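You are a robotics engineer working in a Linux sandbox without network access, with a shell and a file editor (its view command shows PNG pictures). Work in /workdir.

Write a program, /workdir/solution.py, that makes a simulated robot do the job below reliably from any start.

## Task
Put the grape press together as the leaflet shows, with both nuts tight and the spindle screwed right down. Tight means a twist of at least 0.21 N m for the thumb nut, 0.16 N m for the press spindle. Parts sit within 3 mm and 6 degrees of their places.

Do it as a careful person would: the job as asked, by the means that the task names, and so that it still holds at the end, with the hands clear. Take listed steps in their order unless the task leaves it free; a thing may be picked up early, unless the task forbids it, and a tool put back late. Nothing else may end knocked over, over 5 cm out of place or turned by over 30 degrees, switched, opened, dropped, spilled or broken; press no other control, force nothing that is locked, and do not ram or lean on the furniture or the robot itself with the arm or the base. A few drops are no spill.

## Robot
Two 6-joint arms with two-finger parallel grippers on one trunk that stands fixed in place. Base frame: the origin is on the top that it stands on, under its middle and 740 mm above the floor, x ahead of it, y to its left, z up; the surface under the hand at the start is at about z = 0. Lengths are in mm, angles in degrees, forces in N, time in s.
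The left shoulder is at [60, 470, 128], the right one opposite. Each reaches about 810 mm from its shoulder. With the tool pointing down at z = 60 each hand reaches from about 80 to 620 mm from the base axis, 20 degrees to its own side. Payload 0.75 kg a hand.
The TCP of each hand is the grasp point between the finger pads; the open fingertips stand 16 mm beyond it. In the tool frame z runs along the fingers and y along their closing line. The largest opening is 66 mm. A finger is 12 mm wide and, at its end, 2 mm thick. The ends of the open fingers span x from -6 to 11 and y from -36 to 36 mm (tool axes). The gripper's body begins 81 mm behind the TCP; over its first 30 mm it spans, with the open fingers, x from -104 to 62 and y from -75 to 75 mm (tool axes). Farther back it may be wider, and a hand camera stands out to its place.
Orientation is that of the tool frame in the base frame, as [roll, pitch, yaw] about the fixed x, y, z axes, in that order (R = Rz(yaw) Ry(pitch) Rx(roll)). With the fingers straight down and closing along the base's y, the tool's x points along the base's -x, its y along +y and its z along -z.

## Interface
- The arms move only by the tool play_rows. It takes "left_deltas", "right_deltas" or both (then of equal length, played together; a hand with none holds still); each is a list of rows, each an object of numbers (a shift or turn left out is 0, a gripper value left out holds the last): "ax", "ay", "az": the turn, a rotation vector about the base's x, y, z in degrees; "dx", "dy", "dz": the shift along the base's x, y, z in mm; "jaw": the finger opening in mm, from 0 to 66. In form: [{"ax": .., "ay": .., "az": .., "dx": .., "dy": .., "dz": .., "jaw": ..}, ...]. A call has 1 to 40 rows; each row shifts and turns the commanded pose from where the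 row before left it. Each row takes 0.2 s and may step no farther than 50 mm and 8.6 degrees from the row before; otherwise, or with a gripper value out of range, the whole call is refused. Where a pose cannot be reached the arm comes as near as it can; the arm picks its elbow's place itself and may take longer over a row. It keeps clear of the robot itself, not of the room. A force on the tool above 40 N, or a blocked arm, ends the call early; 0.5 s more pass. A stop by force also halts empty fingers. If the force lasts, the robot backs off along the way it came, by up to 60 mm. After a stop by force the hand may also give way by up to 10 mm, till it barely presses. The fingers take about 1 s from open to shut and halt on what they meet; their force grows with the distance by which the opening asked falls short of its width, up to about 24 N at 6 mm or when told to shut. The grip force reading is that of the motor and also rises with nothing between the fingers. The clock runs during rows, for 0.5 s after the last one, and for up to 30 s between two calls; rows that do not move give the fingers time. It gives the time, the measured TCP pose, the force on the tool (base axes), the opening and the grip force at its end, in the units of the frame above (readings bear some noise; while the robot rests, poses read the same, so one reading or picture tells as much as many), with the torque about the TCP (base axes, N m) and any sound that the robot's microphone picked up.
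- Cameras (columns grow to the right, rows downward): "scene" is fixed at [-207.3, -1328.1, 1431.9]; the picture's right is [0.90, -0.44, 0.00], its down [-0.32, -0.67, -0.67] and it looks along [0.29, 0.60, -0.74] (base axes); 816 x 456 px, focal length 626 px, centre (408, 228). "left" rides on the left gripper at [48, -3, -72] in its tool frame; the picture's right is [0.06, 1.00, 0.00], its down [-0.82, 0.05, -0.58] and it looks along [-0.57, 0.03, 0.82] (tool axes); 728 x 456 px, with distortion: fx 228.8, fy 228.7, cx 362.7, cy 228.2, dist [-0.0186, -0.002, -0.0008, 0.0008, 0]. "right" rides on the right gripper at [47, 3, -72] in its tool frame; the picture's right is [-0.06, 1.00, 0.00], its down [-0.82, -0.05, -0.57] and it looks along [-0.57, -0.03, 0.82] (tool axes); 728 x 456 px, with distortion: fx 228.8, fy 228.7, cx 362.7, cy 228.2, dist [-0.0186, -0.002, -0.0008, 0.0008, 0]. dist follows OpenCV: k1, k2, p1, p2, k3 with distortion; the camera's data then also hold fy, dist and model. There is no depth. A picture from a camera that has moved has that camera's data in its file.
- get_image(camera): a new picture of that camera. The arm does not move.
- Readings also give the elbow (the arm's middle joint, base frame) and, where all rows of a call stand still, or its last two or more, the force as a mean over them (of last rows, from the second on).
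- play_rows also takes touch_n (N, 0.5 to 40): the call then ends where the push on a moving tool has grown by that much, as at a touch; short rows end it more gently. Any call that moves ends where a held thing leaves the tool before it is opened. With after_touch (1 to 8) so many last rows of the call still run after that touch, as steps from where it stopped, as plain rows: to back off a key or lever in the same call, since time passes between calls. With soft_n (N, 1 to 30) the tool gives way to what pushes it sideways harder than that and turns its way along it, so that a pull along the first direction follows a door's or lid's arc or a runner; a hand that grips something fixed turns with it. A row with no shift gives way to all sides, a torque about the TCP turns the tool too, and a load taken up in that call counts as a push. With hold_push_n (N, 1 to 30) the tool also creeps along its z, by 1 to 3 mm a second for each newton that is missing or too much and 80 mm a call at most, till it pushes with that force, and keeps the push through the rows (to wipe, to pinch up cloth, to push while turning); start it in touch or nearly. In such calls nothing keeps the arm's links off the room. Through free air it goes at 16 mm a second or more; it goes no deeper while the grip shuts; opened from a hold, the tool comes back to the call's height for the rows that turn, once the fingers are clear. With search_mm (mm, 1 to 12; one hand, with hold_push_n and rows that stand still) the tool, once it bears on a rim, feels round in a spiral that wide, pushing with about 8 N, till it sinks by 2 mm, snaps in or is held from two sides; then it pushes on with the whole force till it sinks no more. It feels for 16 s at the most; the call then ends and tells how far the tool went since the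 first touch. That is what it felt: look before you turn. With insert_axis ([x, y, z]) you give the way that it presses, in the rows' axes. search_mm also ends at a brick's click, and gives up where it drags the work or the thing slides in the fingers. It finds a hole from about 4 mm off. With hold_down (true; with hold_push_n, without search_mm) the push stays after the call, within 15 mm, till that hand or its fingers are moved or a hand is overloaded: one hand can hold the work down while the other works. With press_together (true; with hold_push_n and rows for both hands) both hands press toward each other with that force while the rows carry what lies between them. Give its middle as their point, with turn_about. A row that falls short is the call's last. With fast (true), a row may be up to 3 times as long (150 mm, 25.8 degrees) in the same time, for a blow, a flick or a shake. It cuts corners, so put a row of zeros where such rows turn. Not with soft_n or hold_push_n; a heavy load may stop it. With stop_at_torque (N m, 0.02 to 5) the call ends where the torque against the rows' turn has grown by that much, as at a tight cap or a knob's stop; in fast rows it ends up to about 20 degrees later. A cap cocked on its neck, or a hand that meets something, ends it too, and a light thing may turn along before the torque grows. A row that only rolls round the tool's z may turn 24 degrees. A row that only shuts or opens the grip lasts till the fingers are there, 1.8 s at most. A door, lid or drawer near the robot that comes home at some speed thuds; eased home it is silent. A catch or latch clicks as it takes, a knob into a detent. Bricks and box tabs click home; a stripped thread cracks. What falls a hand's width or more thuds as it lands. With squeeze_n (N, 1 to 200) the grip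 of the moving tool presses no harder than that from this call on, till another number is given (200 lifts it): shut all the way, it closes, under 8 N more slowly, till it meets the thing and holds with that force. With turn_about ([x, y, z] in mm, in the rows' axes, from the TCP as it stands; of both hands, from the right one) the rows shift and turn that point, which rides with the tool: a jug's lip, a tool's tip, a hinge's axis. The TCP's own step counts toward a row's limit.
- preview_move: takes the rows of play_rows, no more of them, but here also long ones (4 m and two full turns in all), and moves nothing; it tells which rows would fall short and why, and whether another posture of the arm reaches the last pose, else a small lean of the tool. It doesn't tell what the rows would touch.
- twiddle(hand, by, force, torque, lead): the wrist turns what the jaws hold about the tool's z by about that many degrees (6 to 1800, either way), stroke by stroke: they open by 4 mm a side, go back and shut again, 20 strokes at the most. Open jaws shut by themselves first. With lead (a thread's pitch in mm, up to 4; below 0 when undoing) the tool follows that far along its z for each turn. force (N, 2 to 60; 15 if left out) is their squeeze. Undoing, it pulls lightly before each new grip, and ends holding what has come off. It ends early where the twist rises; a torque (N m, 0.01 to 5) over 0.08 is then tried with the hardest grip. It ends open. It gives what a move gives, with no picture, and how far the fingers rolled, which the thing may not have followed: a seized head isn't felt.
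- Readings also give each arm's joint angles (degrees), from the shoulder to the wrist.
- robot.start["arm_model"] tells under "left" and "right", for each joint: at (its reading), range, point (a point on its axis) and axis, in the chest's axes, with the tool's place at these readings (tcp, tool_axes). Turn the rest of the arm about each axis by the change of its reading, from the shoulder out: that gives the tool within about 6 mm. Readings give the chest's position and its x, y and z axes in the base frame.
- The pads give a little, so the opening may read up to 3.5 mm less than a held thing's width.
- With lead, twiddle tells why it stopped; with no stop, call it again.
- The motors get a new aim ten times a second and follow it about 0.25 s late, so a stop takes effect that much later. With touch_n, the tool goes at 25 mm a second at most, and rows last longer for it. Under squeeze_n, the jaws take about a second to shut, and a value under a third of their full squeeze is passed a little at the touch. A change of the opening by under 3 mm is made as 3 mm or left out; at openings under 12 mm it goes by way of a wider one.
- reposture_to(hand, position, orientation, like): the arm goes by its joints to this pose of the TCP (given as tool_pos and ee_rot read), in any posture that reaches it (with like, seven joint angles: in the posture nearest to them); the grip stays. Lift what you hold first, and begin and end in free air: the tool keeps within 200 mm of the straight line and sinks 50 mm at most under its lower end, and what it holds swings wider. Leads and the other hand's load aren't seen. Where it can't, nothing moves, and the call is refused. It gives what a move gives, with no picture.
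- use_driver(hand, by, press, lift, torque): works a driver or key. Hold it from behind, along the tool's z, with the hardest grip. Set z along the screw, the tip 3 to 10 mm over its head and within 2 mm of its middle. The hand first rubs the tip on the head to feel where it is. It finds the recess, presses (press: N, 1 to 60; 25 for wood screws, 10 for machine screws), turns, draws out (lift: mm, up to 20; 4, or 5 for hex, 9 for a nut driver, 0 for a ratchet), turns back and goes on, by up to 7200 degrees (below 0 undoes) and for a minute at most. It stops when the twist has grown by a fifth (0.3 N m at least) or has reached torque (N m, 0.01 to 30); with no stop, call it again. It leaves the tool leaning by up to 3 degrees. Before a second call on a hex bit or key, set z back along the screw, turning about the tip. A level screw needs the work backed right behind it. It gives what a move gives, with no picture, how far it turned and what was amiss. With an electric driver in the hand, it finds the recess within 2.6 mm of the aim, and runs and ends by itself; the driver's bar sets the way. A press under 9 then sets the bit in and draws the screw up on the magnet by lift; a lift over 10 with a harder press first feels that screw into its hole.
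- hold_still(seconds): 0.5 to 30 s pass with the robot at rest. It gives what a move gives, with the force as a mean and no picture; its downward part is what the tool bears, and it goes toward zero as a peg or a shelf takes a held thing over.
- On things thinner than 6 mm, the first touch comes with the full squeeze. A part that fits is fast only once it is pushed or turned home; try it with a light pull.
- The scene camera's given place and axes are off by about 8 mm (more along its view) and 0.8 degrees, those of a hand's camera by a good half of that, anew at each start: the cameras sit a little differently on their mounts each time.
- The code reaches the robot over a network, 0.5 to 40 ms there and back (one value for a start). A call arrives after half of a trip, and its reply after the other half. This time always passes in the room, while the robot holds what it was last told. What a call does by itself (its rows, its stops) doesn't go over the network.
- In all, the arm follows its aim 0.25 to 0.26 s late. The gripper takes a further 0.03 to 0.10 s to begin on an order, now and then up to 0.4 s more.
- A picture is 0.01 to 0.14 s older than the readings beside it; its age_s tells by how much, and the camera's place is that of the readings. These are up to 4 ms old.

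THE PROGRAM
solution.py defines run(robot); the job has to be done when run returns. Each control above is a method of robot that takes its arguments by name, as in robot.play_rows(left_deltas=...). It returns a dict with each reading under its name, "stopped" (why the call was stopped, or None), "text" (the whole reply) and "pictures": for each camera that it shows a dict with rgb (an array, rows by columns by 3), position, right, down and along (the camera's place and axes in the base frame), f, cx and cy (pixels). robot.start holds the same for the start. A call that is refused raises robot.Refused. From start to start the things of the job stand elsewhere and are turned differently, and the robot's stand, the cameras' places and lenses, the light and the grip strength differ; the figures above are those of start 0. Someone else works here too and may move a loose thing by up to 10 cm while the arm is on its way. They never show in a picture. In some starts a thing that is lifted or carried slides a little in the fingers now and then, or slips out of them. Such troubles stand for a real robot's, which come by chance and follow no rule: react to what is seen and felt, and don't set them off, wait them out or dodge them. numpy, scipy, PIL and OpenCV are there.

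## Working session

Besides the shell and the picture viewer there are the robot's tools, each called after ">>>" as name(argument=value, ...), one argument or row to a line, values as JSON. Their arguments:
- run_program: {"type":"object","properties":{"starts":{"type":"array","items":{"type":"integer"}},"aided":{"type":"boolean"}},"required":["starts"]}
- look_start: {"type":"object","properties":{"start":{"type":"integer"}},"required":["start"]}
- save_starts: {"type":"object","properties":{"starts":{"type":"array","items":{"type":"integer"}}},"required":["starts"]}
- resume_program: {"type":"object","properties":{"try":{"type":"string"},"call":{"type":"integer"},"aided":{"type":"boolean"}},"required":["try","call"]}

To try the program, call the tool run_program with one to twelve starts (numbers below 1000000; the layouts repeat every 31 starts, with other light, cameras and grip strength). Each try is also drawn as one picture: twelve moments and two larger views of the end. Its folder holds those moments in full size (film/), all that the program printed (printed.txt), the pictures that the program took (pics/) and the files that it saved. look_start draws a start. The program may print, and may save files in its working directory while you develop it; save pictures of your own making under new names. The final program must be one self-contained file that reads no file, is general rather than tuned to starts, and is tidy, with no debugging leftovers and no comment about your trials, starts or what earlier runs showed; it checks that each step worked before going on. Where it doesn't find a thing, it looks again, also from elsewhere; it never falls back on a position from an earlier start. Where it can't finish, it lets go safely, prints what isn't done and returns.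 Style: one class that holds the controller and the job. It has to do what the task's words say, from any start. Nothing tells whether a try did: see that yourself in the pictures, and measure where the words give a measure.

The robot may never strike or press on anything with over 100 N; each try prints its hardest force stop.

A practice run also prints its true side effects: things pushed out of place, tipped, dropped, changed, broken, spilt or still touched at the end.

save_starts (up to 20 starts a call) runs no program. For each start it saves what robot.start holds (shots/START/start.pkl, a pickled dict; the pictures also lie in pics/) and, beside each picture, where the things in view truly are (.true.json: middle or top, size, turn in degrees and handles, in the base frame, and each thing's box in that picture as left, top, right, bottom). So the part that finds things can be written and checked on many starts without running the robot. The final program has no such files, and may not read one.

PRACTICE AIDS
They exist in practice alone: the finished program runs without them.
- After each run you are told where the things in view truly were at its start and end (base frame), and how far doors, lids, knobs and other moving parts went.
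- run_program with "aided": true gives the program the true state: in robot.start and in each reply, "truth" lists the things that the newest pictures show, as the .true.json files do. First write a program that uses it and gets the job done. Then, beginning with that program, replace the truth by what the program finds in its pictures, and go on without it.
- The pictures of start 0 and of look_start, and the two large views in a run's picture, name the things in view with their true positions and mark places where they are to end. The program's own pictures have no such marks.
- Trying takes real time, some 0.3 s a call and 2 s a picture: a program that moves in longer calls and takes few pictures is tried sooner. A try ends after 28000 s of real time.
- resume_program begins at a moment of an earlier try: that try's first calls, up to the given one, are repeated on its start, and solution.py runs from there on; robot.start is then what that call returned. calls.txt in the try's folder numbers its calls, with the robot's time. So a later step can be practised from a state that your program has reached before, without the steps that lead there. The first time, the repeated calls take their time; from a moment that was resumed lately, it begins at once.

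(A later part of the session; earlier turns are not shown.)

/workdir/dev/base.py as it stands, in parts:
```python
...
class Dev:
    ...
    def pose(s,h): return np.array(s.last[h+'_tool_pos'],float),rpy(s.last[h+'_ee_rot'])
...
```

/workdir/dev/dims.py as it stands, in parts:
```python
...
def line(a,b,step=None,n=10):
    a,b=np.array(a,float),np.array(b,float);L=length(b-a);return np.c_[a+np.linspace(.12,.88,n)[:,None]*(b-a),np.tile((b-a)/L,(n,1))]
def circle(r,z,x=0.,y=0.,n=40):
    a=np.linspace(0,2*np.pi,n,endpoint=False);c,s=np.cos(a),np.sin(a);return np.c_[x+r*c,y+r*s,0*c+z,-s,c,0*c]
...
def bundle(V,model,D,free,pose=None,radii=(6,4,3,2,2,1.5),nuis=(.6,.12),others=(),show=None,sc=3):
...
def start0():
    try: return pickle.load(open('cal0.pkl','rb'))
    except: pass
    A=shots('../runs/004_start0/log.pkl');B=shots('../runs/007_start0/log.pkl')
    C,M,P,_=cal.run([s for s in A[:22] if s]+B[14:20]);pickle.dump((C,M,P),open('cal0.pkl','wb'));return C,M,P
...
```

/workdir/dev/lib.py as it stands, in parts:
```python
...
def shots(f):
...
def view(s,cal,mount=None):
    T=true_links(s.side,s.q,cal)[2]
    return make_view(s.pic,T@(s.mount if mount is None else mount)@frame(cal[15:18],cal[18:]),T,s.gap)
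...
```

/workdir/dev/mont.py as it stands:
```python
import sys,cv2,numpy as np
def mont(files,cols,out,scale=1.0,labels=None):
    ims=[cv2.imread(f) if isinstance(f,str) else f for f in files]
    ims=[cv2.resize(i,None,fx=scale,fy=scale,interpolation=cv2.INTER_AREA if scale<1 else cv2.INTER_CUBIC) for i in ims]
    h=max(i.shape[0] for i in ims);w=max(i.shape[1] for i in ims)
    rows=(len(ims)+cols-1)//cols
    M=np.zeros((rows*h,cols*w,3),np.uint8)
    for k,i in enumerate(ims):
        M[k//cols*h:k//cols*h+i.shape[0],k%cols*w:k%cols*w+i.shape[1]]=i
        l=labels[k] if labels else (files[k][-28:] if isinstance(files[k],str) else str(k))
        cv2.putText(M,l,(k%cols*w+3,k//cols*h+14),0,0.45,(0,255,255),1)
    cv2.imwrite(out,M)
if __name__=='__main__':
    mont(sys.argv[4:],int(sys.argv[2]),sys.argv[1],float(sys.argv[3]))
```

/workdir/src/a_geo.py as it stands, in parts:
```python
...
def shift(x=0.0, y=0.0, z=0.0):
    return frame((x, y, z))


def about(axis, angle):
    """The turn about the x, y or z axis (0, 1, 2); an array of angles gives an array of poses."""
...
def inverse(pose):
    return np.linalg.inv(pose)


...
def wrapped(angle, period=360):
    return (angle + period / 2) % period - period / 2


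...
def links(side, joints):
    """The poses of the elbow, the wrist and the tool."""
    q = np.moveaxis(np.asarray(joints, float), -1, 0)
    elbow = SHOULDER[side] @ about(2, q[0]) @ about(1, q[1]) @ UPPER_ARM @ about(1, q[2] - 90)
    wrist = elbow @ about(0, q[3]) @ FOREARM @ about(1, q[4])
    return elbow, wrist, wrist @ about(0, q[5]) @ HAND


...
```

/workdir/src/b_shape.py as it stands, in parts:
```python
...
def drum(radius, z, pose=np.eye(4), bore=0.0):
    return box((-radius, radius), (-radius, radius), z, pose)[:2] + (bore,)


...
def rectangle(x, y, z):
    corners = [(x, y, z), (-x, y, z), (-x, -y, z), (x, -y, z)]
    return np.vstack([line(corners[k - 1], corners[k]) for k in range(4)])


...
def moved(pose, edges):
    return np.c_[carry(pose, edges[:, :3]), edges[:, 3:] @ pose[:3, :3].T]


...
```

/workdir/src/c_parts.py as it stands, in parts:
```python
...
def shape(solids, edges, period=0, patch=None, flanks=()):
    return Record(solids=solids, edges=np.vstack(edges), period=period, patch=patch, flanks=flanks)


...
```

```bash
cd /workdir; cat src/x_survey.py dev/lib.py dev/cal.py dev/dims.py
```

```text
import pickle, time
class Rec:
    def __init__(s,r): s.r=r; s.start=r.start; s.Refused=r.Refused; s.log=[('start',{},r.start)]
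    def __getattr__(s,n):
        def f(**k):
            o=getattr(s.r,n)(**k); s.log.append((n,k,o)); return o
        return f
class P:
    def __init__(s,robot):
        s.robot=robot; s.arms={h:Record(side=h,bias=np.zeros(6),way=np.zeros(6),cal=np.zeros(21)) for h in SHOULDER}; s.sense(robot.start); s.data=[]
        for a in s.arms.values(): a.aim=a.joints.copy()
    def sense(s,r):
        s.reply=r
        for a in s.arms.values():
            T=frame(r[a.side+'_tool_pos']);T[:3,:3]=Rotation.from_euler('xyz',r[a.side+'_ee_rot'],degrees=True).as_matrix()
            a.joints=solve(a.side,T)
    def drive(s,a,goal,step=35):
        q0=a.joints;T=links(a.side,np.linspace(q0,goal,11))[2]
        d=length(np.diff(T[:,:3,3],axis=0)).sum();w=sum(length(twist(inverse(T[i])@T[i+1])[3:]) for i in range(10))
        n=int(max(d/step,w/(step/5),1)+.99)
        t=np.linspace(0,1,n+1)[1:] if n<3 else np.r_[np.linspace(.5/n,1-.5/n,n),1-.12/n,1]
        held=q0.copy();rows=[];aim=a.aim.copy();moved=np.zeros(6,bool)
        for q in q0+t[:,None]*(goal-q0):
            go=abs(q-held)>SMALLEST_TURN;moved|=go
            a.way[go]=np.sign(q-held)[go];held[go]=q[go]
            new=np.where(go,q+a.bias+a.way*FRICTION_BAND,aim)
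            A,B=links(a.side,[aim,new])[2];r=row_between(A,B);v=np.array(list(r.values()))
            k=int(max(length(v[:3])/49,length(v[3:])/8.5))+1
            rows+=[{x:y/k for x,y in r.items()}]*k;aim=new
        a.aim=aim
        for i in range(0,len(rows),40):
            r=s.robot.play_rows(**{a.side+'_deltas':rows[i:i+40]});s.sense(r)
            if r['stopped']: print(r['stopped']);a.aim=a.joints.copy();return
        s.data.append((a.side,q0,goal,a.aim.copy(),a.joints.copy(),a.way.copy(),moved,a.bias.copy()))
        a.bias[moved]+=.7*(a.aim-a.joints-a.way*FRICTION_BAND-a.bias)[moved]
def sight(target,dist,R):
    return shift(*(np.array(target)-carry(R,np.array([48,0,-72])+dist*np.array([-.09,0,1]))))@R
def run(robot):
    R=Rec(robot);p=P(R)
    try:
        pan=[t for t in robot.start['truth'] if 'pan' in t['name']][0]['centre']
        sv={}
        for h,a in p.arms.items():
            sg=1 if h=='left' else -1
            sv[h]=[solve(h,T) for T in (shift(330,330*sg,330)@pointing(0,0),shift(450,330*sg,330)@pointing(0,22),shift(170,250*sg,330)@pointing(0,-8))]
            q=a.joints+[0,-12,0,0,12,0];p.drive(a,q);p.drive(a,sv[h][0])
        for h,a in p.arms.items():
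            for q in sv[h]: p.drive(a,q);R.get_image(camera=h)
            p.drive(a,solve(h,shift(300,SHOULDER[h][1,3],300)@pointing(0)))
        for h,a in p.arms.items():
            az=heading(np.array(pan[:2])-SHOULDER[h][:2,3])
            for roll,lean,side,dist in((0,15,0,340),(60,25,-40,330),(120,15,0,310),(0,35,0,380),(-60,25,40,330),(-120,15,0,310),(-20,5,0,290),(0,25,60,340),(20,25,-60,340)):
                for extra in range(0,40,4):
                    T=sight((pan[0],pan[1],38),dist+extra,pointing(az+side,lean+extra)@about(2,roll));q=solve(h,T)
                    if joint_room(q)>0 and T[2,3]>235: break
                else: continue
                p.drive(a,q);R.get_image(camera=h)
            T=shift(*(SHOULDER[h][:3,3]*[1,1,0]))@about(2,az)@shift(440,0,290)@pointing(0)
            rng=np.random.default_rng(1)
            for k in range(3):
                o=rng.normal(size=3)*[15,15,0]
                for dz in(0,-25,-35,-35,-35,-43): p.drive(a,solve(h,shift(*o)@shift(z=dz)@T))
            p.drive(a,solve(h,shift(300,SHOULDER[h][1,3],300)@pointing(0)))
    finally:
        pickle.dump(R.log,open('log.pkl','wb'));pickle.dump(p.data,open('data.pkl','wb'))
import sys,pickle,glob,time
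src=''.join(open(f).read() for f in sorted(glob.glob('/workdir/src/[a-d]_*.py')))
exec(compile(src,'src','exec'))
from mont import mont
np.set_printoptions(linewidth=200,suppress=True,precision=2)
def reading(r,h):
    T=frame(r[h+'_tool_pos']);T[:3,:3]=Rotation.from_euler('xyz',r[h+'_ee_rot'],degrees=True).as_matrix();return T
def campose(p):
    T=frame(p['position']);T[:3,:3]=Rotation.from_matrix(np.c_[p['right'],p['down'],p['along']]).as_matrix();return T
def shots(f):
    L=pickle.load(open(f,'rb'));S=[];last=None
    for e in L:
        n,k,r=e[:3]
        if n=='get_image':
            h=k['camera']
            if h=='scene' or last is None: S.append(None);continue
            p=r['pictures'][h];T=reading(last,h)
            S.append(Record(side=h,pic=p,q=solve(h,T),gap=last[h+'_finger_gap'],mount=inverse(T)@campose(p),truth=r.get('truth',[])))
        elif 'left_tool_pos' in r: last=r
    return S
def view(s,cal,mount=None):
    T=true_links(s.side,s.q,cal)[2]
    return make_view(s.pic,T@(s.mount if mount is None else mount)@frame(cal[15:18],cal[18:]),T,s.gap)
def draw(v,items,sc=1,col=(0,255,0)):
    im=cv2.resize(np.clip(v.image[...,::-1],0,255).astype(np.uint8),None,fx=sc,fy=sc,interpolation=cv2.INTER_CUBIC)
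    c,_=cv2.findContours(v.free.astype(np.uint8),cv2.RETR_LIST,cv2.CHAIN_APPROX_SIMPLE);cv2.drawContours(im,[(x*sc).astype(int) for x in c],-1,(255,128,0))
    for sh,T in items:
        eye=carry(inverse(T),v.eye);E=np.vstack([sh.edges]+[flanks(s,eye) for s in sh.flanks]);E=E[~hidden(eye,E[:,:3],sh.solids)]
        for u in project(v,carry(T,E[:,:3])): cv2.circle(im,tuple(int(x) for x in (u*sc+(sc-1)/2)*16),10,col,-1,cv2.LINE_AA,4)
    return im
from lib import *
def calibrate(obs,mounts,x0,free=1e-3):
    def un(x): return {'left':x[:21],'right':x[21:42]},shift(x[42],x[43],x[45])@about(2,x[44])
    def res(x):
        C,P=un(x);out=[x[:42]/np.tile(CALIBRATION_SPREAD,2)]
        for h,q,seen,W in obs:
            m=mounts[h]@frame(C[h][15:18],C[h][18:])
            if q is None: e=W@twist(inverse(m@seen))
            else:
                seen=seen.copy();seen[:3,3]*=1+x[46]/100;e=W@twist(inverse(true_links(h,q,C[h])[2]@m@seen)@P)
            out.append(e/(1+e@e/30)**.25)
        return np.concatenate(out+[x[45:]/[10*free,2*free]])
    s=least_squares(res,x0,x_scale=np.r_[np.tile(CALIBRATION_SPREAD,2),5,5,1,free,free],ftol=1e-4);return s.x,*un(s.x),s
def run(S,verbose=1):
    mounts={h:[s for s in S if s and s.side==h][0].mount for h in SHOULDER};x=np.zeros(47);C={'left':x[:21],'right':x[:21]};obs=[];P=None;used=[]
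    for h in SHOULDER:
        s=[s for s in S if s and s.side==h and s.gap>60][0];v=view(s,C[h],mounts[h]);v.free[:]=True
        f=best_fit(v,finger_shape(s.gap),true_links(h,s.q,C[h])[2],[6,6,6,.3,.3,.3],[4,4,4,0,0,0],60);print('fingers',round(f.match,2),end=' ')
        obs.append((h,None,*sighting(v,f)))
    x,C,_,sol=calibrate(obs,mounts,x)
    for s in S:
        v=view(s,C[s.side],mounts[s.side]);n=sum(o[0]==s.side for o in obs)
        if n<3:
            G=likely_places(v,PAN,1 if P is not None else 3)
            if P is not None: G=[shift(*g[:3,3])@about(2,heading(P[:,0])+wrapped(heading(g[:,0])-heading(P[:,0]),90)) for g in G]
        else: G=[P]
        f=max([best_fit(v,PAN,g,[40,40,30,6,6,10],[5,5,6,3,3,3],25) for g in G],key=merit,default=Record(match=0,share=0))
        if f.match<.55 or f.share<.45: print('  skip',round(f.match,2),round(f.share,2));continue
        if P is None: x[42:45]=*f.pose[:2,3],heading(f.pose[:,0])
        obs.append((s.side,s.q,*sighting(v,f)));used.append(s);x,C,P,sol=calibrate(obs,mounts,x)
    if verbose:
        print('pan',x[42:45],'chi',np.square(sol.fun[42:-2]).reshape(-1,6).sum(1).round())
        for h in C: print('  ',h,C[h][:6],C[h][6:12]*100,C[h][12:])
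        x2,_,_,s2=calibrate(obs,mounts,x,1);print('   dz, scale',x2[45:],np.sqrt(np.diag(np.linalg.inv(s2.jac.T@s2.jac)))[45:],sol.cost,s2.cost)
    return C,mounts,P,used
if __name__=='__main__':
  out={}
  for st in(1,4,7,9,11,12):
    S=shots(f'../runs/009_start{st}/log.pkl');t=[t for s in S for t in s.truth if 'pan' in t['name']][0];print(st,carry(shift(*t['centre'])@about(2,t['yaw']),[0,10,0]),t['yaw'])
    C,M,P,used=run(S[6:]);out[st]=C,M,P
  pickle.dump(out,open('cal9.pkl','wb'))
from lib import *
import cal
def line(a,b,step=None,n=10):
    a,b=np.array(a,float),np.array(b,float);L=length(b-a);return np.c_[a+np.linspace(.12,.88,n)[:,None]*(b-a),np.tile((b-a)/L,(n,1))]
def circle(r,z,x=0.,y=0.,n=40):
    a=np.linspace(0,2*np.pi,n,endpoint=False);c,s=np.cos(a),np.sin(a);return np.c_[x+r*c,y+r*s,0*c+z,-s,c,0*c]
import lib;_l,_c=lib.line,lib.circle
def bundle(V,model,D,free,pose=None,radii=(6,4,3,2,2,1.5),nuis=(.6,.12),others=(),show=None,sc=3):
    "V views; model(D)->shape; pose: list per view or (x,y,yaw) in D"
    lib.line,lib.circle=line,circle
    D=dict(D);W=[np.zeros(6) for v in V];nf=len(free)
    def P(D,k): return pose[k] if pose is not None else shift(D['x'],D['y'])@about(2,D['yaw'])
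    def E(D,k):
        sh=model(Record(**D));T=P(D,k);eye=carry(inverse(T),V[k].eye);e=np.vstack([sh.edges]+[flanks(s,eye) for s in sh.flanks]);return sh,T,eye,e
    base=[v.pose.copy() for v in V]
    def setv(k,w): V[k].pose=base[k]@frame(w[:3],w[3:]);V[k].eye=V[k].pose[:3,3]
    for rad in radii:
        obs=[]
        for k,v in enumerate(V):
            sh,T,eye,e=E(D,k);m=~hidden(eye,e[:,:3],sh.solids)&in_sight(v,project(v,carry(T,e[:,:3])))
            f,a,r=seek_edges(v,moved(T,e),rad);obs.append((f,a,m&r))
        n=nf+6*len(V);H=np.eye(n)*1e-2;b=np.zeros(n);R=[]
        for k,(v,(f,a,m)) in enumerate(zip(V,obs)):
            def res(D):
                _,T,_,e=E(D,k);return ((project(v,carry(T,e[:,:3]))-f)*a).sum(1)[m]
            r=res(D);J=[(res({**D,x:D[x]+1e-4})-r)/1e-4 for x in free]
            for j in range(6): setv(k,W[k]+np.eye(6)[j]*1e-4);J.append((res(D)-r)/1e-4)
            J=np.array(J);s=max(.4,rad/5);w=1/(s*s+r*r)*.3;ix=np.r_[:nf,nf+6*k:nf+6*k+6]
            H[np.ix_(ix,ix)]+=(J*w)@J.T;b[ix]-=(J*w)@r;p=1/np.repeat(nuis,3)**2;H[ix[nf:],ix[nf:]]+=p;b[ix[nf:]]-=p*W[k];R.append(r)
        x=np.linalg.solve(H,b)
        for j,nm in enumerate(free): D[nm]+=x[j]
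        for k in range(len(V)): W[k]=W[k]+x[nf+6*k:nf+6*k+6];setv(k,W[k])
    sd=np.sqrt(np.diag(np.linalg.inv(H)))
    print('res',np.median(abs(np.concatenate(R))).round(2),' '.join(f'{nm}={D[nm]:.2f}({sd[j]:.1f})' for j,nm in enumerate(free)))
    if show:
        ims=[]
        for k,v in enumerate(V[:8]):
            sh,T,eye,e=E(D,k);u=project(v,carry(T,e[:,:3]));lo=np.clip(u.min(0)-8,0,[700,430]).astype(int);hi=np.clip(u.max(0)+8,20,[728,456]).astype(int)
            s=min(5,380/max(hi-lo));im=draw(v,[(sh,T)],s);ims.append(im[int(lo[1]*s):int(hi[1]*s),int(lo[0]*s):int(hi[0]*s)])
        mont(ims,4,show)
    for k in range(len(V)): setv(k,np.zeros(6))
    lib.line,lib.circle=_l,_c
    return D
def start0():
    try: return pickle.load(open('cal0.pkl','rb'))
    except: pass
    A=shots('../runs/004_start0/log.pkl');B=shots('../runs/007_start0/log.pkl')
    C,M,P,_=cal.run([s for s in A[:22] if s]+B[14:20]);pickle.dump((C,M,P),open('cal0.pkl','wb'));return C,M,P
if __name__=='__main__':
    C,M,P=start0();cal9=pickle.load(open('cal9.pkl','rb'))
    def fing(g):
        E=[]
        for k in(1,-1):
            y=33+g.b;E+=[line((g.x0,k*y,16),(g.x1,k*y,16),1),line((g.x1,k*(y+g.c),16),(g.ux,k*(y+g.uy),-10),1),line((g.x0,k*y,16),(g.ix,k*(y+g.iy),-30),2)]
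        return shape([],E)
    V=[];T=[]
    for st in(1,4,7,9,11,12):
        S=shots(f'../runs/009_start{st}/log.pkl');Cc,Mm,_=cal9[st]
        for h in SHOULDER:
            if (st,h)==(4,'right'): continue
            s=[s for s in S if s.side==h][2];v=view(s,Cc[h],Mm[h]);v.free[:]=True;V.append(v);T.append(true_links(h,s.q,Cc[h])[2])
    D=dict(b=.7,x0=-3.5,x1=7.5,c=1,ux=14,uy=13,ix=-20,iy=5)
    D=bundle(V,fing,D,['b','x0','x1','c','uy','ix'],T,radii=(9,9,7,6,4,3,2,2),nuis=(1.2,.2),show='../tmp/a.png')
```

View /workdir/start0/pics/000_scene.png

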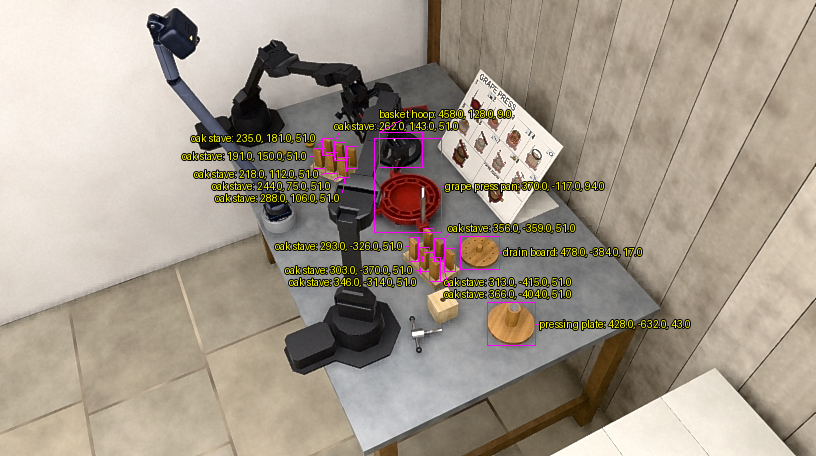

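```bash
cd /workdir/dev; cat mont.py; cat > t.py <<'E'
from lib import *
A=shots('../runs/004_start0/log.pkl');B=shots('../runs/007_start0/log.pkl')
mont([A[i].pic['rgb'][...,::-1] for i in (23,27,31,35,38,45,49,53)],2,'../tmp/a.png')
mont([B[i].pic['rgb'][...,::-1] for i in (20,22,24,26,28,29,30,31,32,33)],2,'../tmp/b.png')
E
python t.py
```

```text
import sys,cv2,numpy as np
def mont(files,cols,out,scale=1.0,labels=None):
    ims=[cv2.imread(f) if isinstance(f,str) else f for f in files]
    ims=[cv2.resize(i,None,fx=scale,fy=scale,interpolation=cv2.INTER_AREA if scale<1 else cv2.INTER_CUBIC) for i in ims]
    h=max(i.shape[0] for i in ims);w=max(i.shape[1] for i in ims)
    rows=(len(ims)+cols-1)//cols
    M=np.zeros((rows*h,cols*w,3),np.uint8)
    for k,i in enumerate(ims):
        M[k//cols*h:k//cols*h+i.shape[0],k%cols*w:k%cols*w+i.shape[1]]=i
        l=labels[k] if labels else (files[k][-28:] if isinstance(files[k],str) else str(k))
        cv2.putText(M,l,(k%cols*w+3,k//cols*h+14),0,0.45,(0,255,255),1)
    cv2.imwrite(out,M)
if __name__=='__main__':
    mont(sys.argv[4:],int(sys.argv[2]),sys.argv[1],float(sys.argv[3]))
```

View /workdir/tmp/a.png

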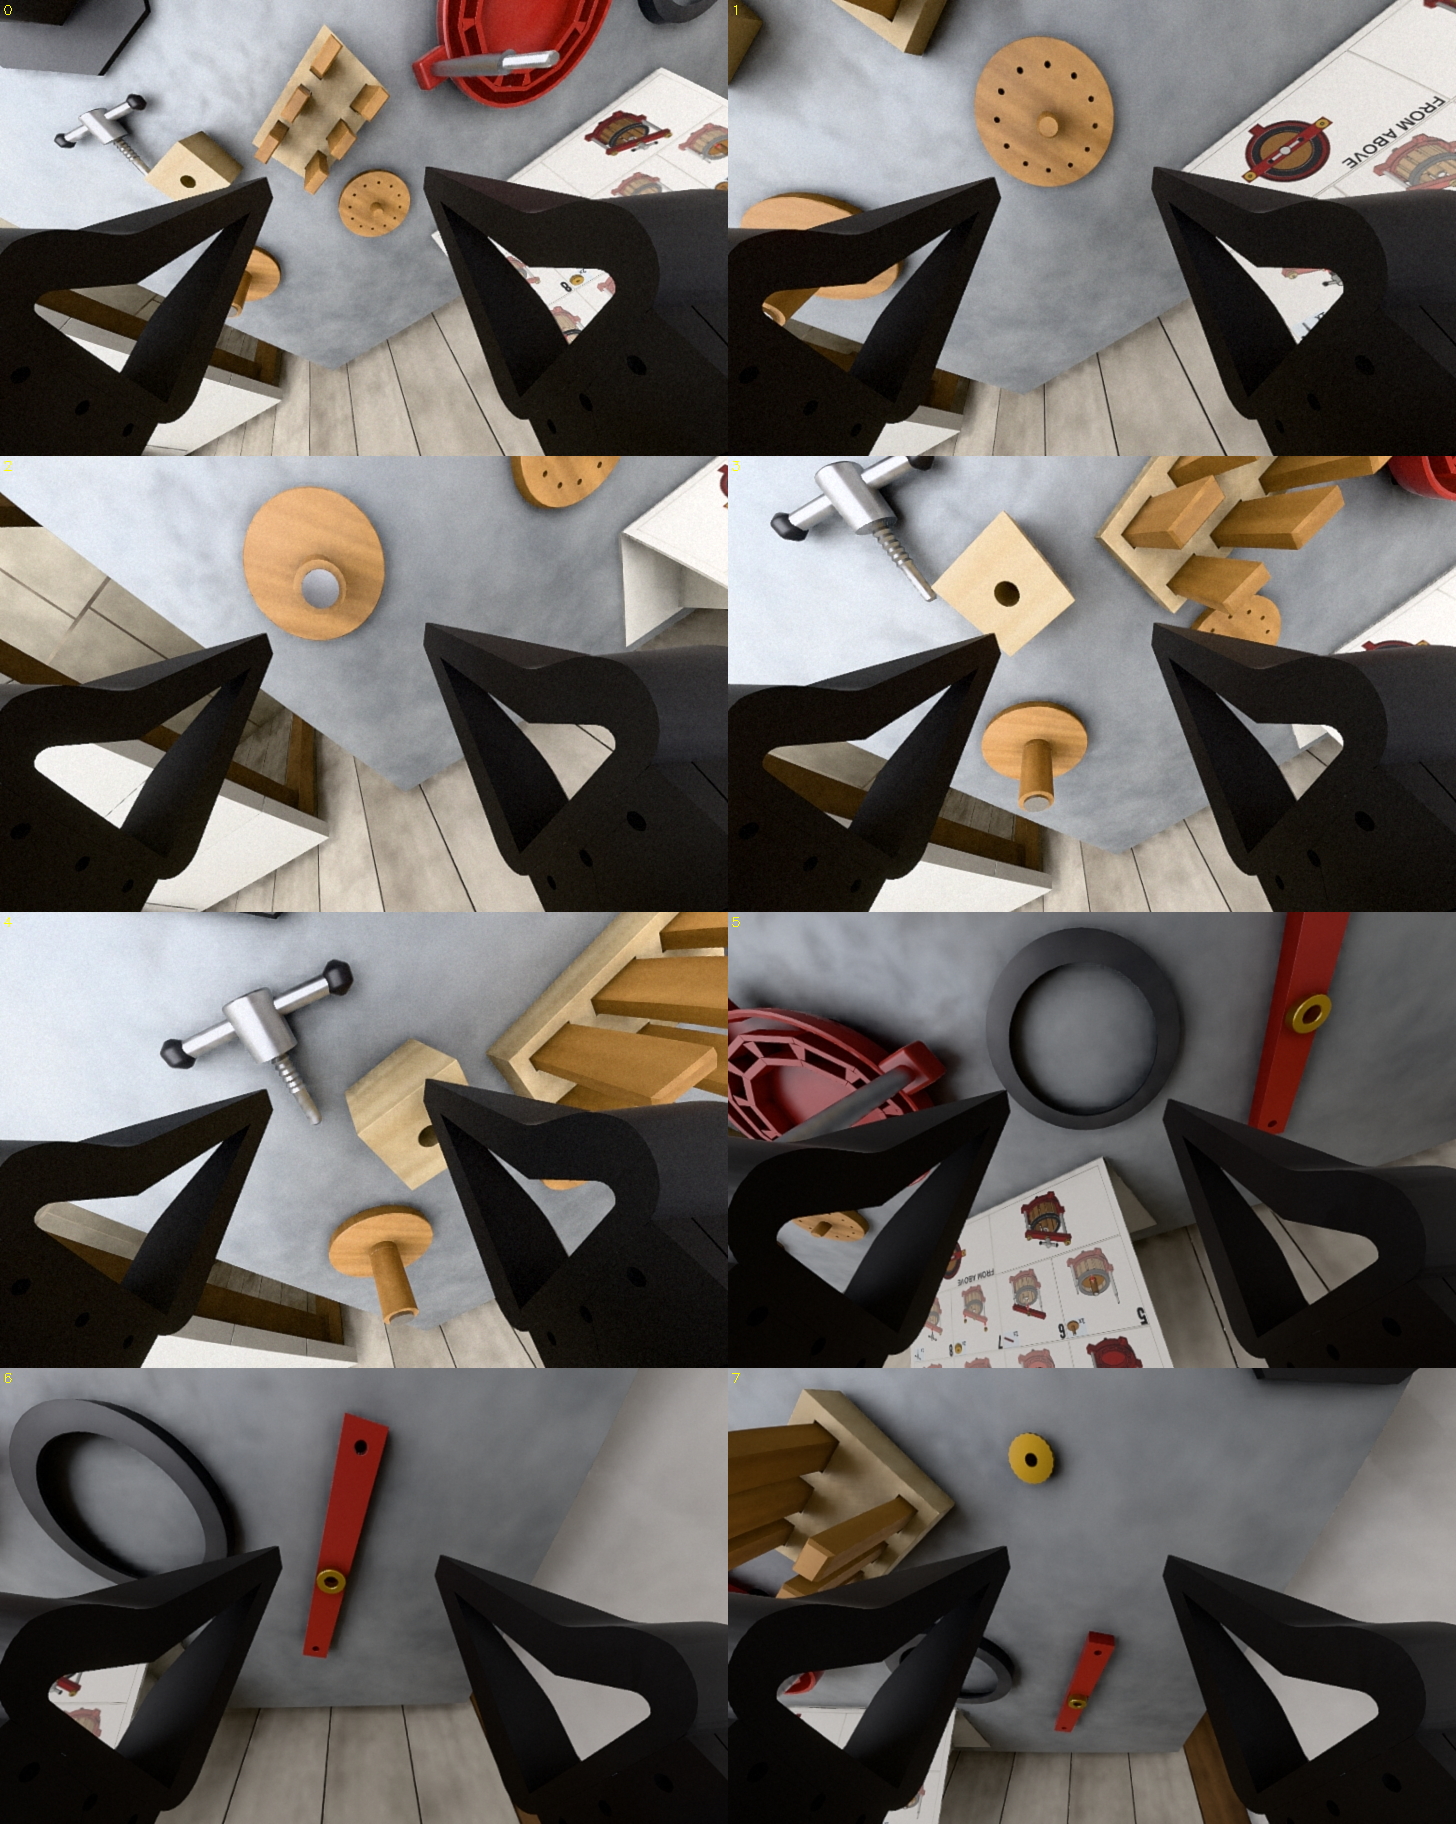

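View /workdir/tmp/b.png

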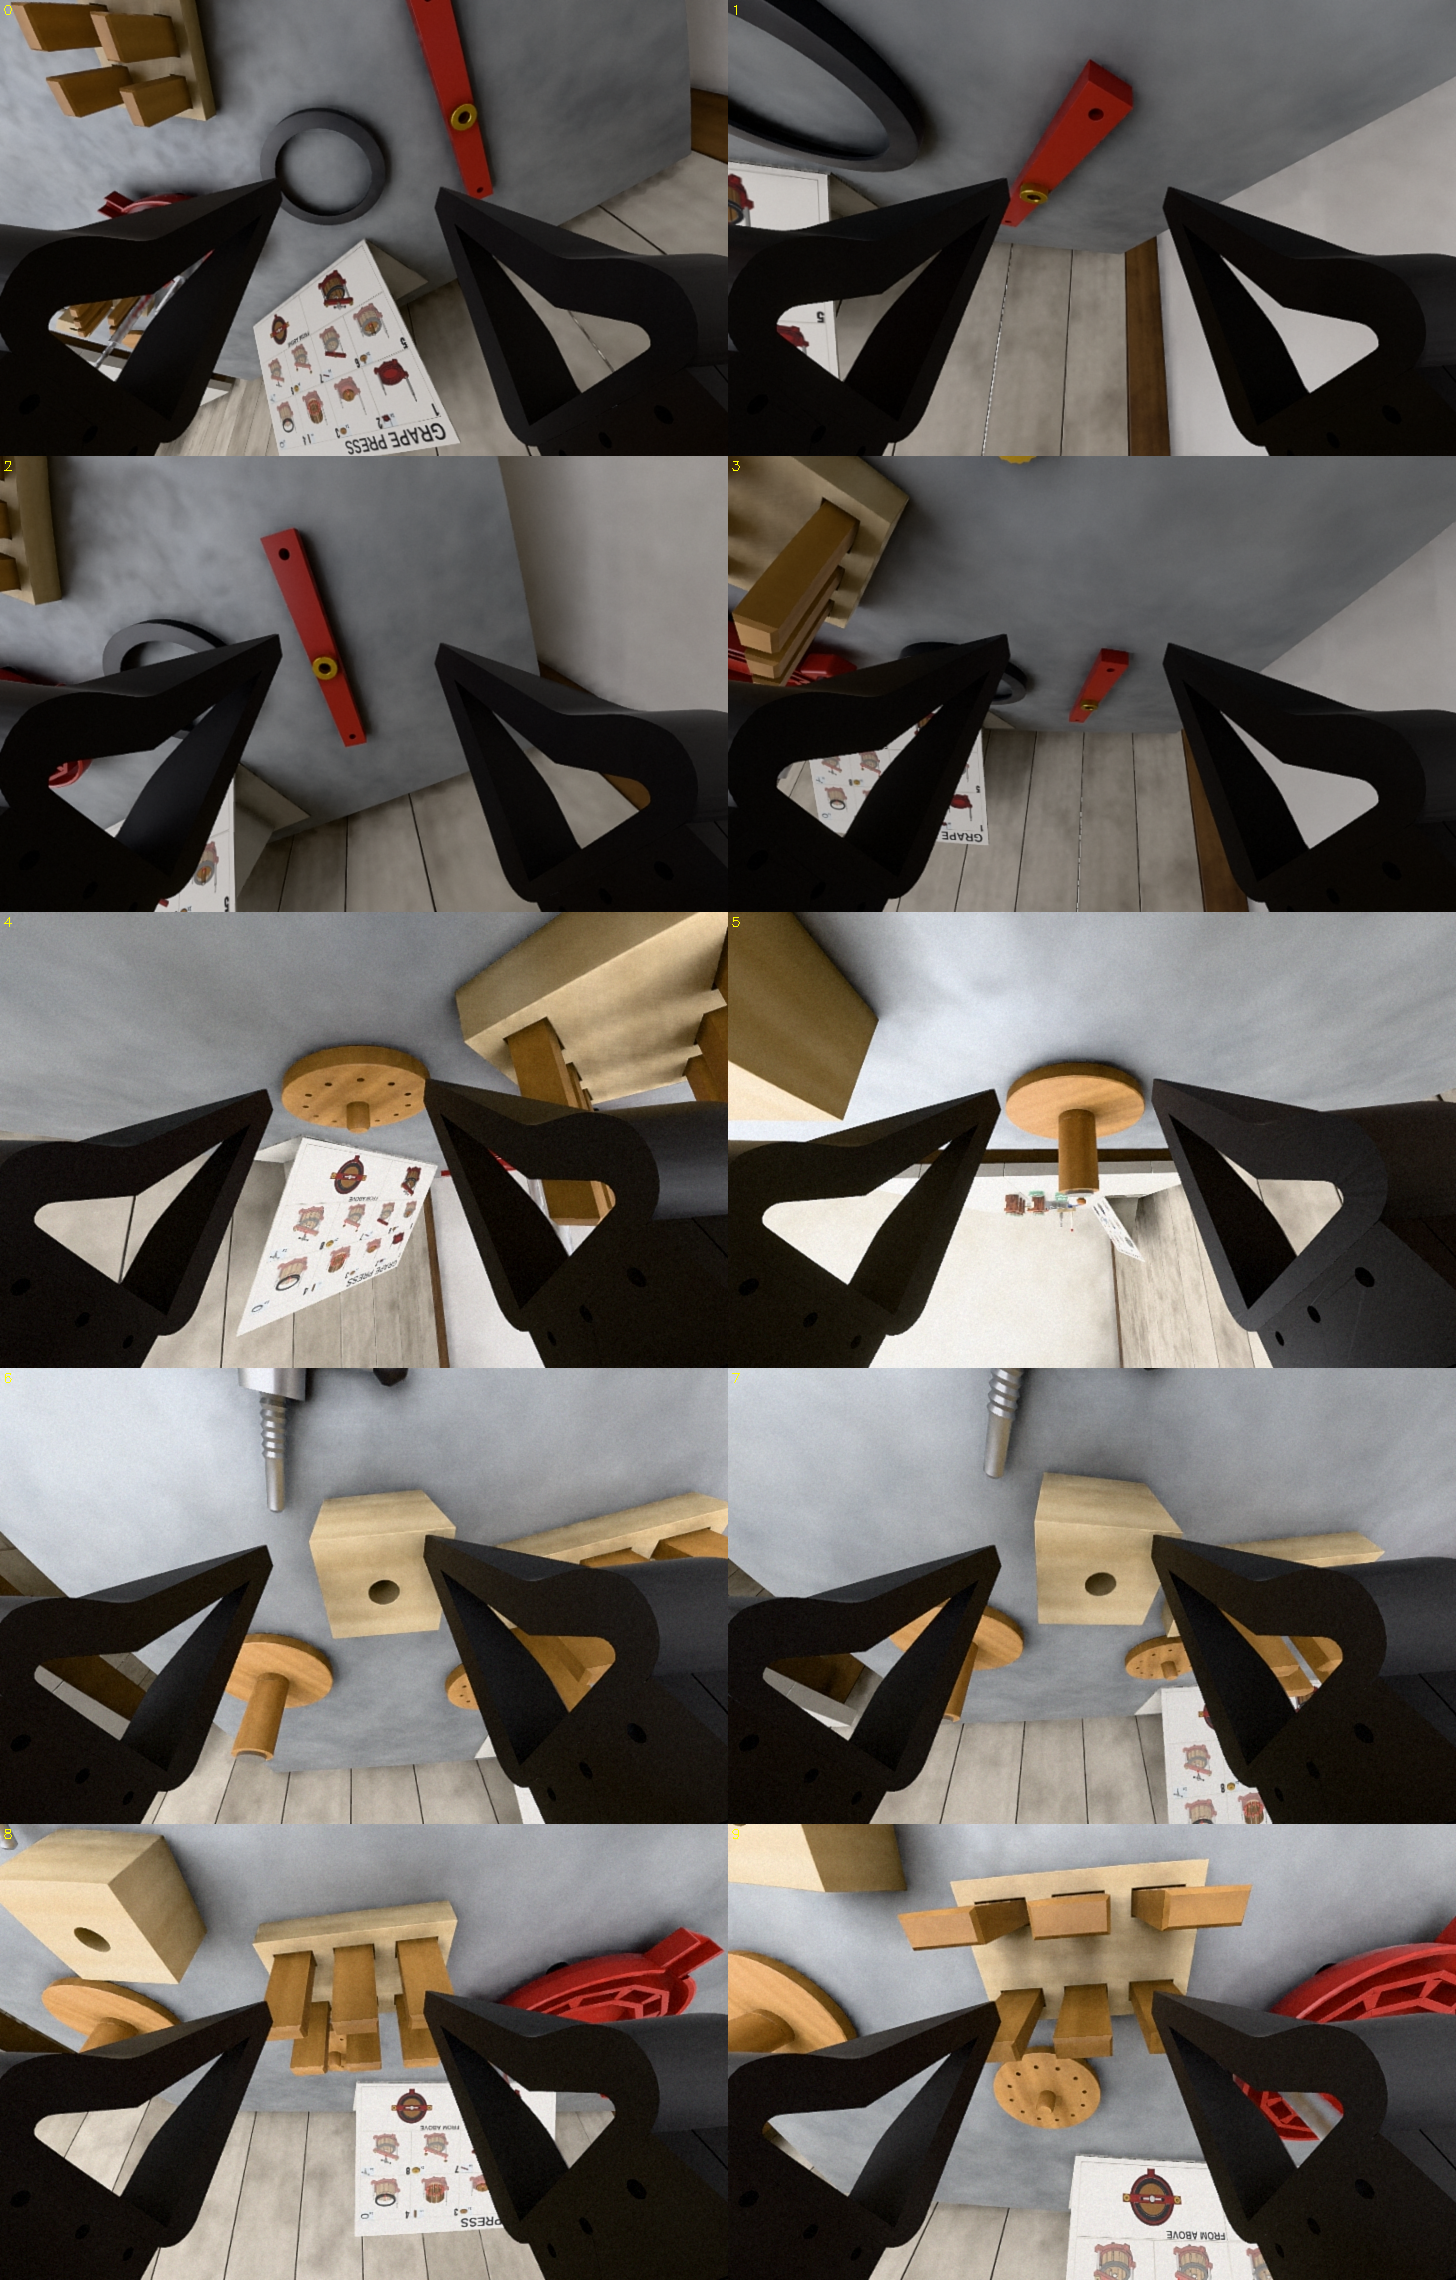

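```bash
cd /workdir/dev; python - <<'E'
import json
for t in json.load(open('../shots/0/pics/000_scene.true.json')) if isinstance(json.load(open('../shots/0/pics/000_scene.true.json')),list) else json.load(open('../shots/0/pics/000_scene.true.json')).items(): print(str(t)[:900])
E
cat > t.py <<'E'
from dims import *
C,M,P=start0();cal9=pickle.load(open('cal9.pkl','rb'))
def pan(g):
    t=np.tan(np.radians(15));E=[]
    pk=np.vstack([line((g.a0,-g.a0*t,g.z),(g.a0,g.a0*t,g.z),n=5),line((g.a3,-g.a3*t,g.z),(g.a3,g.a3*t,g.z),n=5),line((g.a1,-g.w,g.z),(g.a1,g.w,g.z),n=5),line((g.a2,-g.w,g.z),(g.a2,g.w,g.z),n=5)]+[line((g.a1,k*g.w,g.z),(g.a2,k*g.w,g.z),n=3) for k in(1,-1)])
    E=[moved(about(2,30*k),pk) for k in range(12)]
    rim=np.vstack([circle(g.r0,g.zr,n=80),circle(g.r1,g.zr,n=80)]);a=np.tile(np.linspace(0,360,80,endpoint=False),2);E.append(rim[(abs(wrapped(a,180))>12)&(abs(a-270)>13)])
    S=[drum(g.a3+1.5,(0,g.z),bore=g.a0+.5),drum(g.r1,(0,g.zr),bore=g.r0),drum(g.r1-1,(0,g.fl)),box((-g.sw,g.sw),(-g.sl,-99),(10,g.zr))];F=[]
    E+=[moved(about(2,30*k),line((g.a0,-g.a0*t,g.fl),(g.a0,g.a0*t,g.fl),n=5)) for k in range(12)]
    for s in(1,-1):
        E+=[line((s*g.sw,-101,g.zr),(s*g.sw,-g.sl,g.zr)),moved(shift(s*g.px),rectangle(g.bx,g.by,g.bz))]
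        F+=[drum(g.pr,(45,g.pt),shift(s*g.px)),drum(g.sr,(g.pt,g.st),shift(s*g.px))]
        E+=[circle(g.pr,g.pt,s*g.px,n=14),circle(g.sr-.7,g.st,s*g.px,n=10)]
        S+=[box((s*(g.px-g.bx),s*(g.px+g.bx)),(-g.by,g.by),(0,g.bz-.1))]
    return shape(S+F,E,flanks=F)
D=dict(a0=57.4,a1=63.5,a2=76.3,a3=81.6,w=14.3,z=38,zr=38,r0=94.7,r1=99.8,fl=16,sw=17.4,sl=120,px=115,bx=15,by=15,bz=36.5,pr=7.5,pt=157,sr=4,st=188)
A=shots('../runs/004_start0/log.pkl')
V=[];T=[]
for s in A[:22]:
    if s is None: continue
    v=view(s,C[s.side],M[s.side]);f=fit(v,PAN,P,[3,3,3,1,1,1])
    if f.match>.6 and f.share>.4:
        v.pose=P@inverse(f.pose)@v.pose;v.eye=v.pose[:3,3];V.append(v);T.append(P)
print(len(V))
free=[k for k in D if k not in('px','z')]
D=bundle(V,pan,D,free,T,radii=(4,3,3,2,2,1.5),nuis=(2,.3),show='../tmp/a.png')
E
python t.py
```

```text
('time_s', 0.0)
('things', [{'name': 'grape press pan', 'centre': [370.0, -117.0, 94.0], 'size': [262.0, 222.0, 188.0], 'yaw': -95.0, 'tilt': 0, 'foot_top_z': [0.0, 188.0], 'box': [374, 138, 441, 232]}, {'name': 'drain board', 'centre': [478.0, -384.0, 17.0], 'size': [113.0, 113.0, 34.0], 'yaw': 18.0, 'tilt': 0, 'foot_top_z': [0.0, 34.0], 'box': [460, 236, 499, 269]}, {'name': 'oak stave', 'centre': [191.0, 150.0, 51.0], 'size': [28.0, 12.0, 90.0], 'yaw': -55.0, 'tilt': 0, 'foot_top_z': [6.0, 96.0], 'box': [313, 148, 325, 168]}, {'name': 'oak stave', 'centre': [218.0, 112.0, 51.0], 'size': [28.0, 12.0, 90.0], 'yaw': -55.0, 'tilt': 0, 'foot_top_z': [6.0, 96.0], 'box': [325, 152, 337, 173]}, {'name': 'oak stave', 'centre': [244.0, 75.0, 51.0], 'size': [28.0, 12.0, 90.0], 'yaw': -55.0, 'tilt': 0, 'foot_top_z': [6.0, 96.0], 'box': [337, 157, 349, 177]}, {'name': 'oak stave', 'centre': [235.0, 181.0, 51.0], 
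22
res 0.14 a0=57.80(0.1) a1=64.06(0.1) a2=76.87(0.1) a3=82.16(0.1) w=14.31(0.0) zr=38.04(0.1) r0=95.27(0.1) r1=100.37(0.1) fl=17.66(0.2) sw=17.35(0.1) sl=120.00(10.0) bx=16.21(0.2) by=15.67(0.0) bz=36.16(0.1) pr=7.46(0.0) pt=155.29(0.3) sr=3.96(0.0) st=188.03(0.3)
```

```bash
cd /workdir/dev; cat > t2.py <<'E'
from lib import *
A=shots('../runs/004_start0/log.pkl');B=shots('../runs/007_start0/log.pkl')
print([ (i,s.side,links(s.side,s.q)[2][:3,3].round()) for i,s in enumerate(A[:22]) if s])
mont([A[i].pic['rgb'][:260,100:630,::-1] for i in (3,9,14,18)],2,'../tmp/b.png',scale=1.7)
E
python t2.py
```

```text
[(0, 'right', array([ 392., -117.,  239.])), (1, 'right', array([ 391., -111.,  240.])), (2, 'right', array([ 384., -107.,  238.])), (3, 'right', array([ 378., -109.,  227.])), (4, 'right', array([ 383., -107.,  235.])), (5, 'right', array([ 389., -110.,  238.])), (6, 'right', array([ 395., -114.,  233.])), (7, 'right', array([ 392., -121.,  226.])), (8, 'right', array([ 386., -126.,  226.])), (9, 'right', array([ 389., -124.,  231.])), (10, 'right', array([ 373., -127.,  230.])), (11, 'right', array([ 373., -129.,  230.])), (12, 'right', array([ 374., -127.,  219.])), (13, 'right', array([ 372., -129.,  229.])), (14, 'right', array([ 375., -128.,  218.])), (15, 'right', array([ 399., -119.,  174.])), (16, 'right', array([ 401., -118.,  122.])), (17, 'right', array([ 401., -119.,   83.])), (18, 'right', array([ 351., -122.,   67.])), (19, 'right', array([ 312., -122.,   69.])), (20, 'right', array([ 242., -122.,   81.])), (21, 'right', array([ 217., -120.,   53.]))]
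```

View /workdir/tmp/a.png

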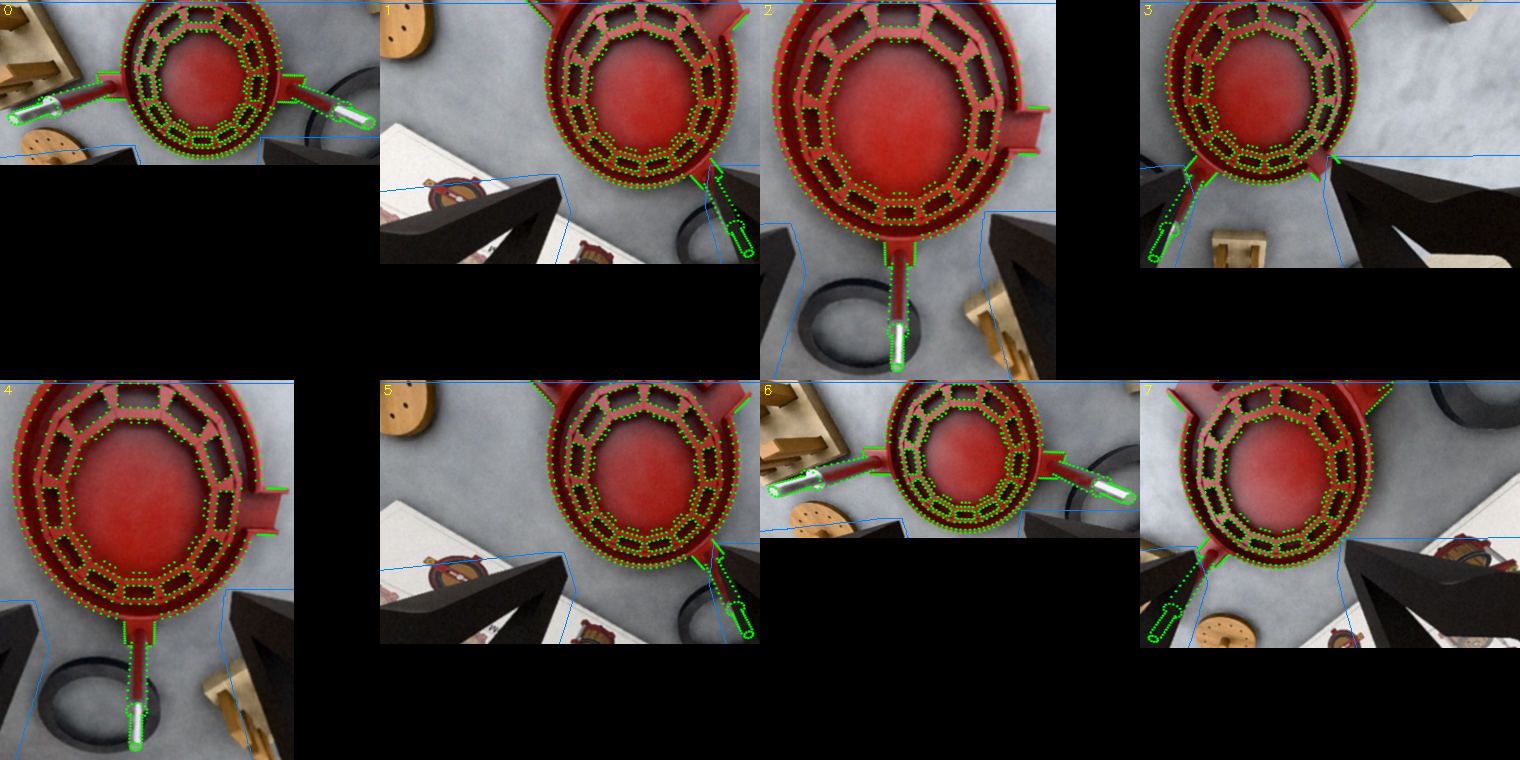

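```bash
cd /workdir/dev; cat > t2.py <<'E'
from lib import *
A=shots('../runs/004_start0/log.pkl');B=shots('../runs/007_start0/log.pkl')
mont([A[i].pic['rgb'][:300,100:630,::-1] for i in (16,17,20,21)],2,'../tmp/b.png',scale=1.6)
E
python t2.py
```

```text
(no output)
```

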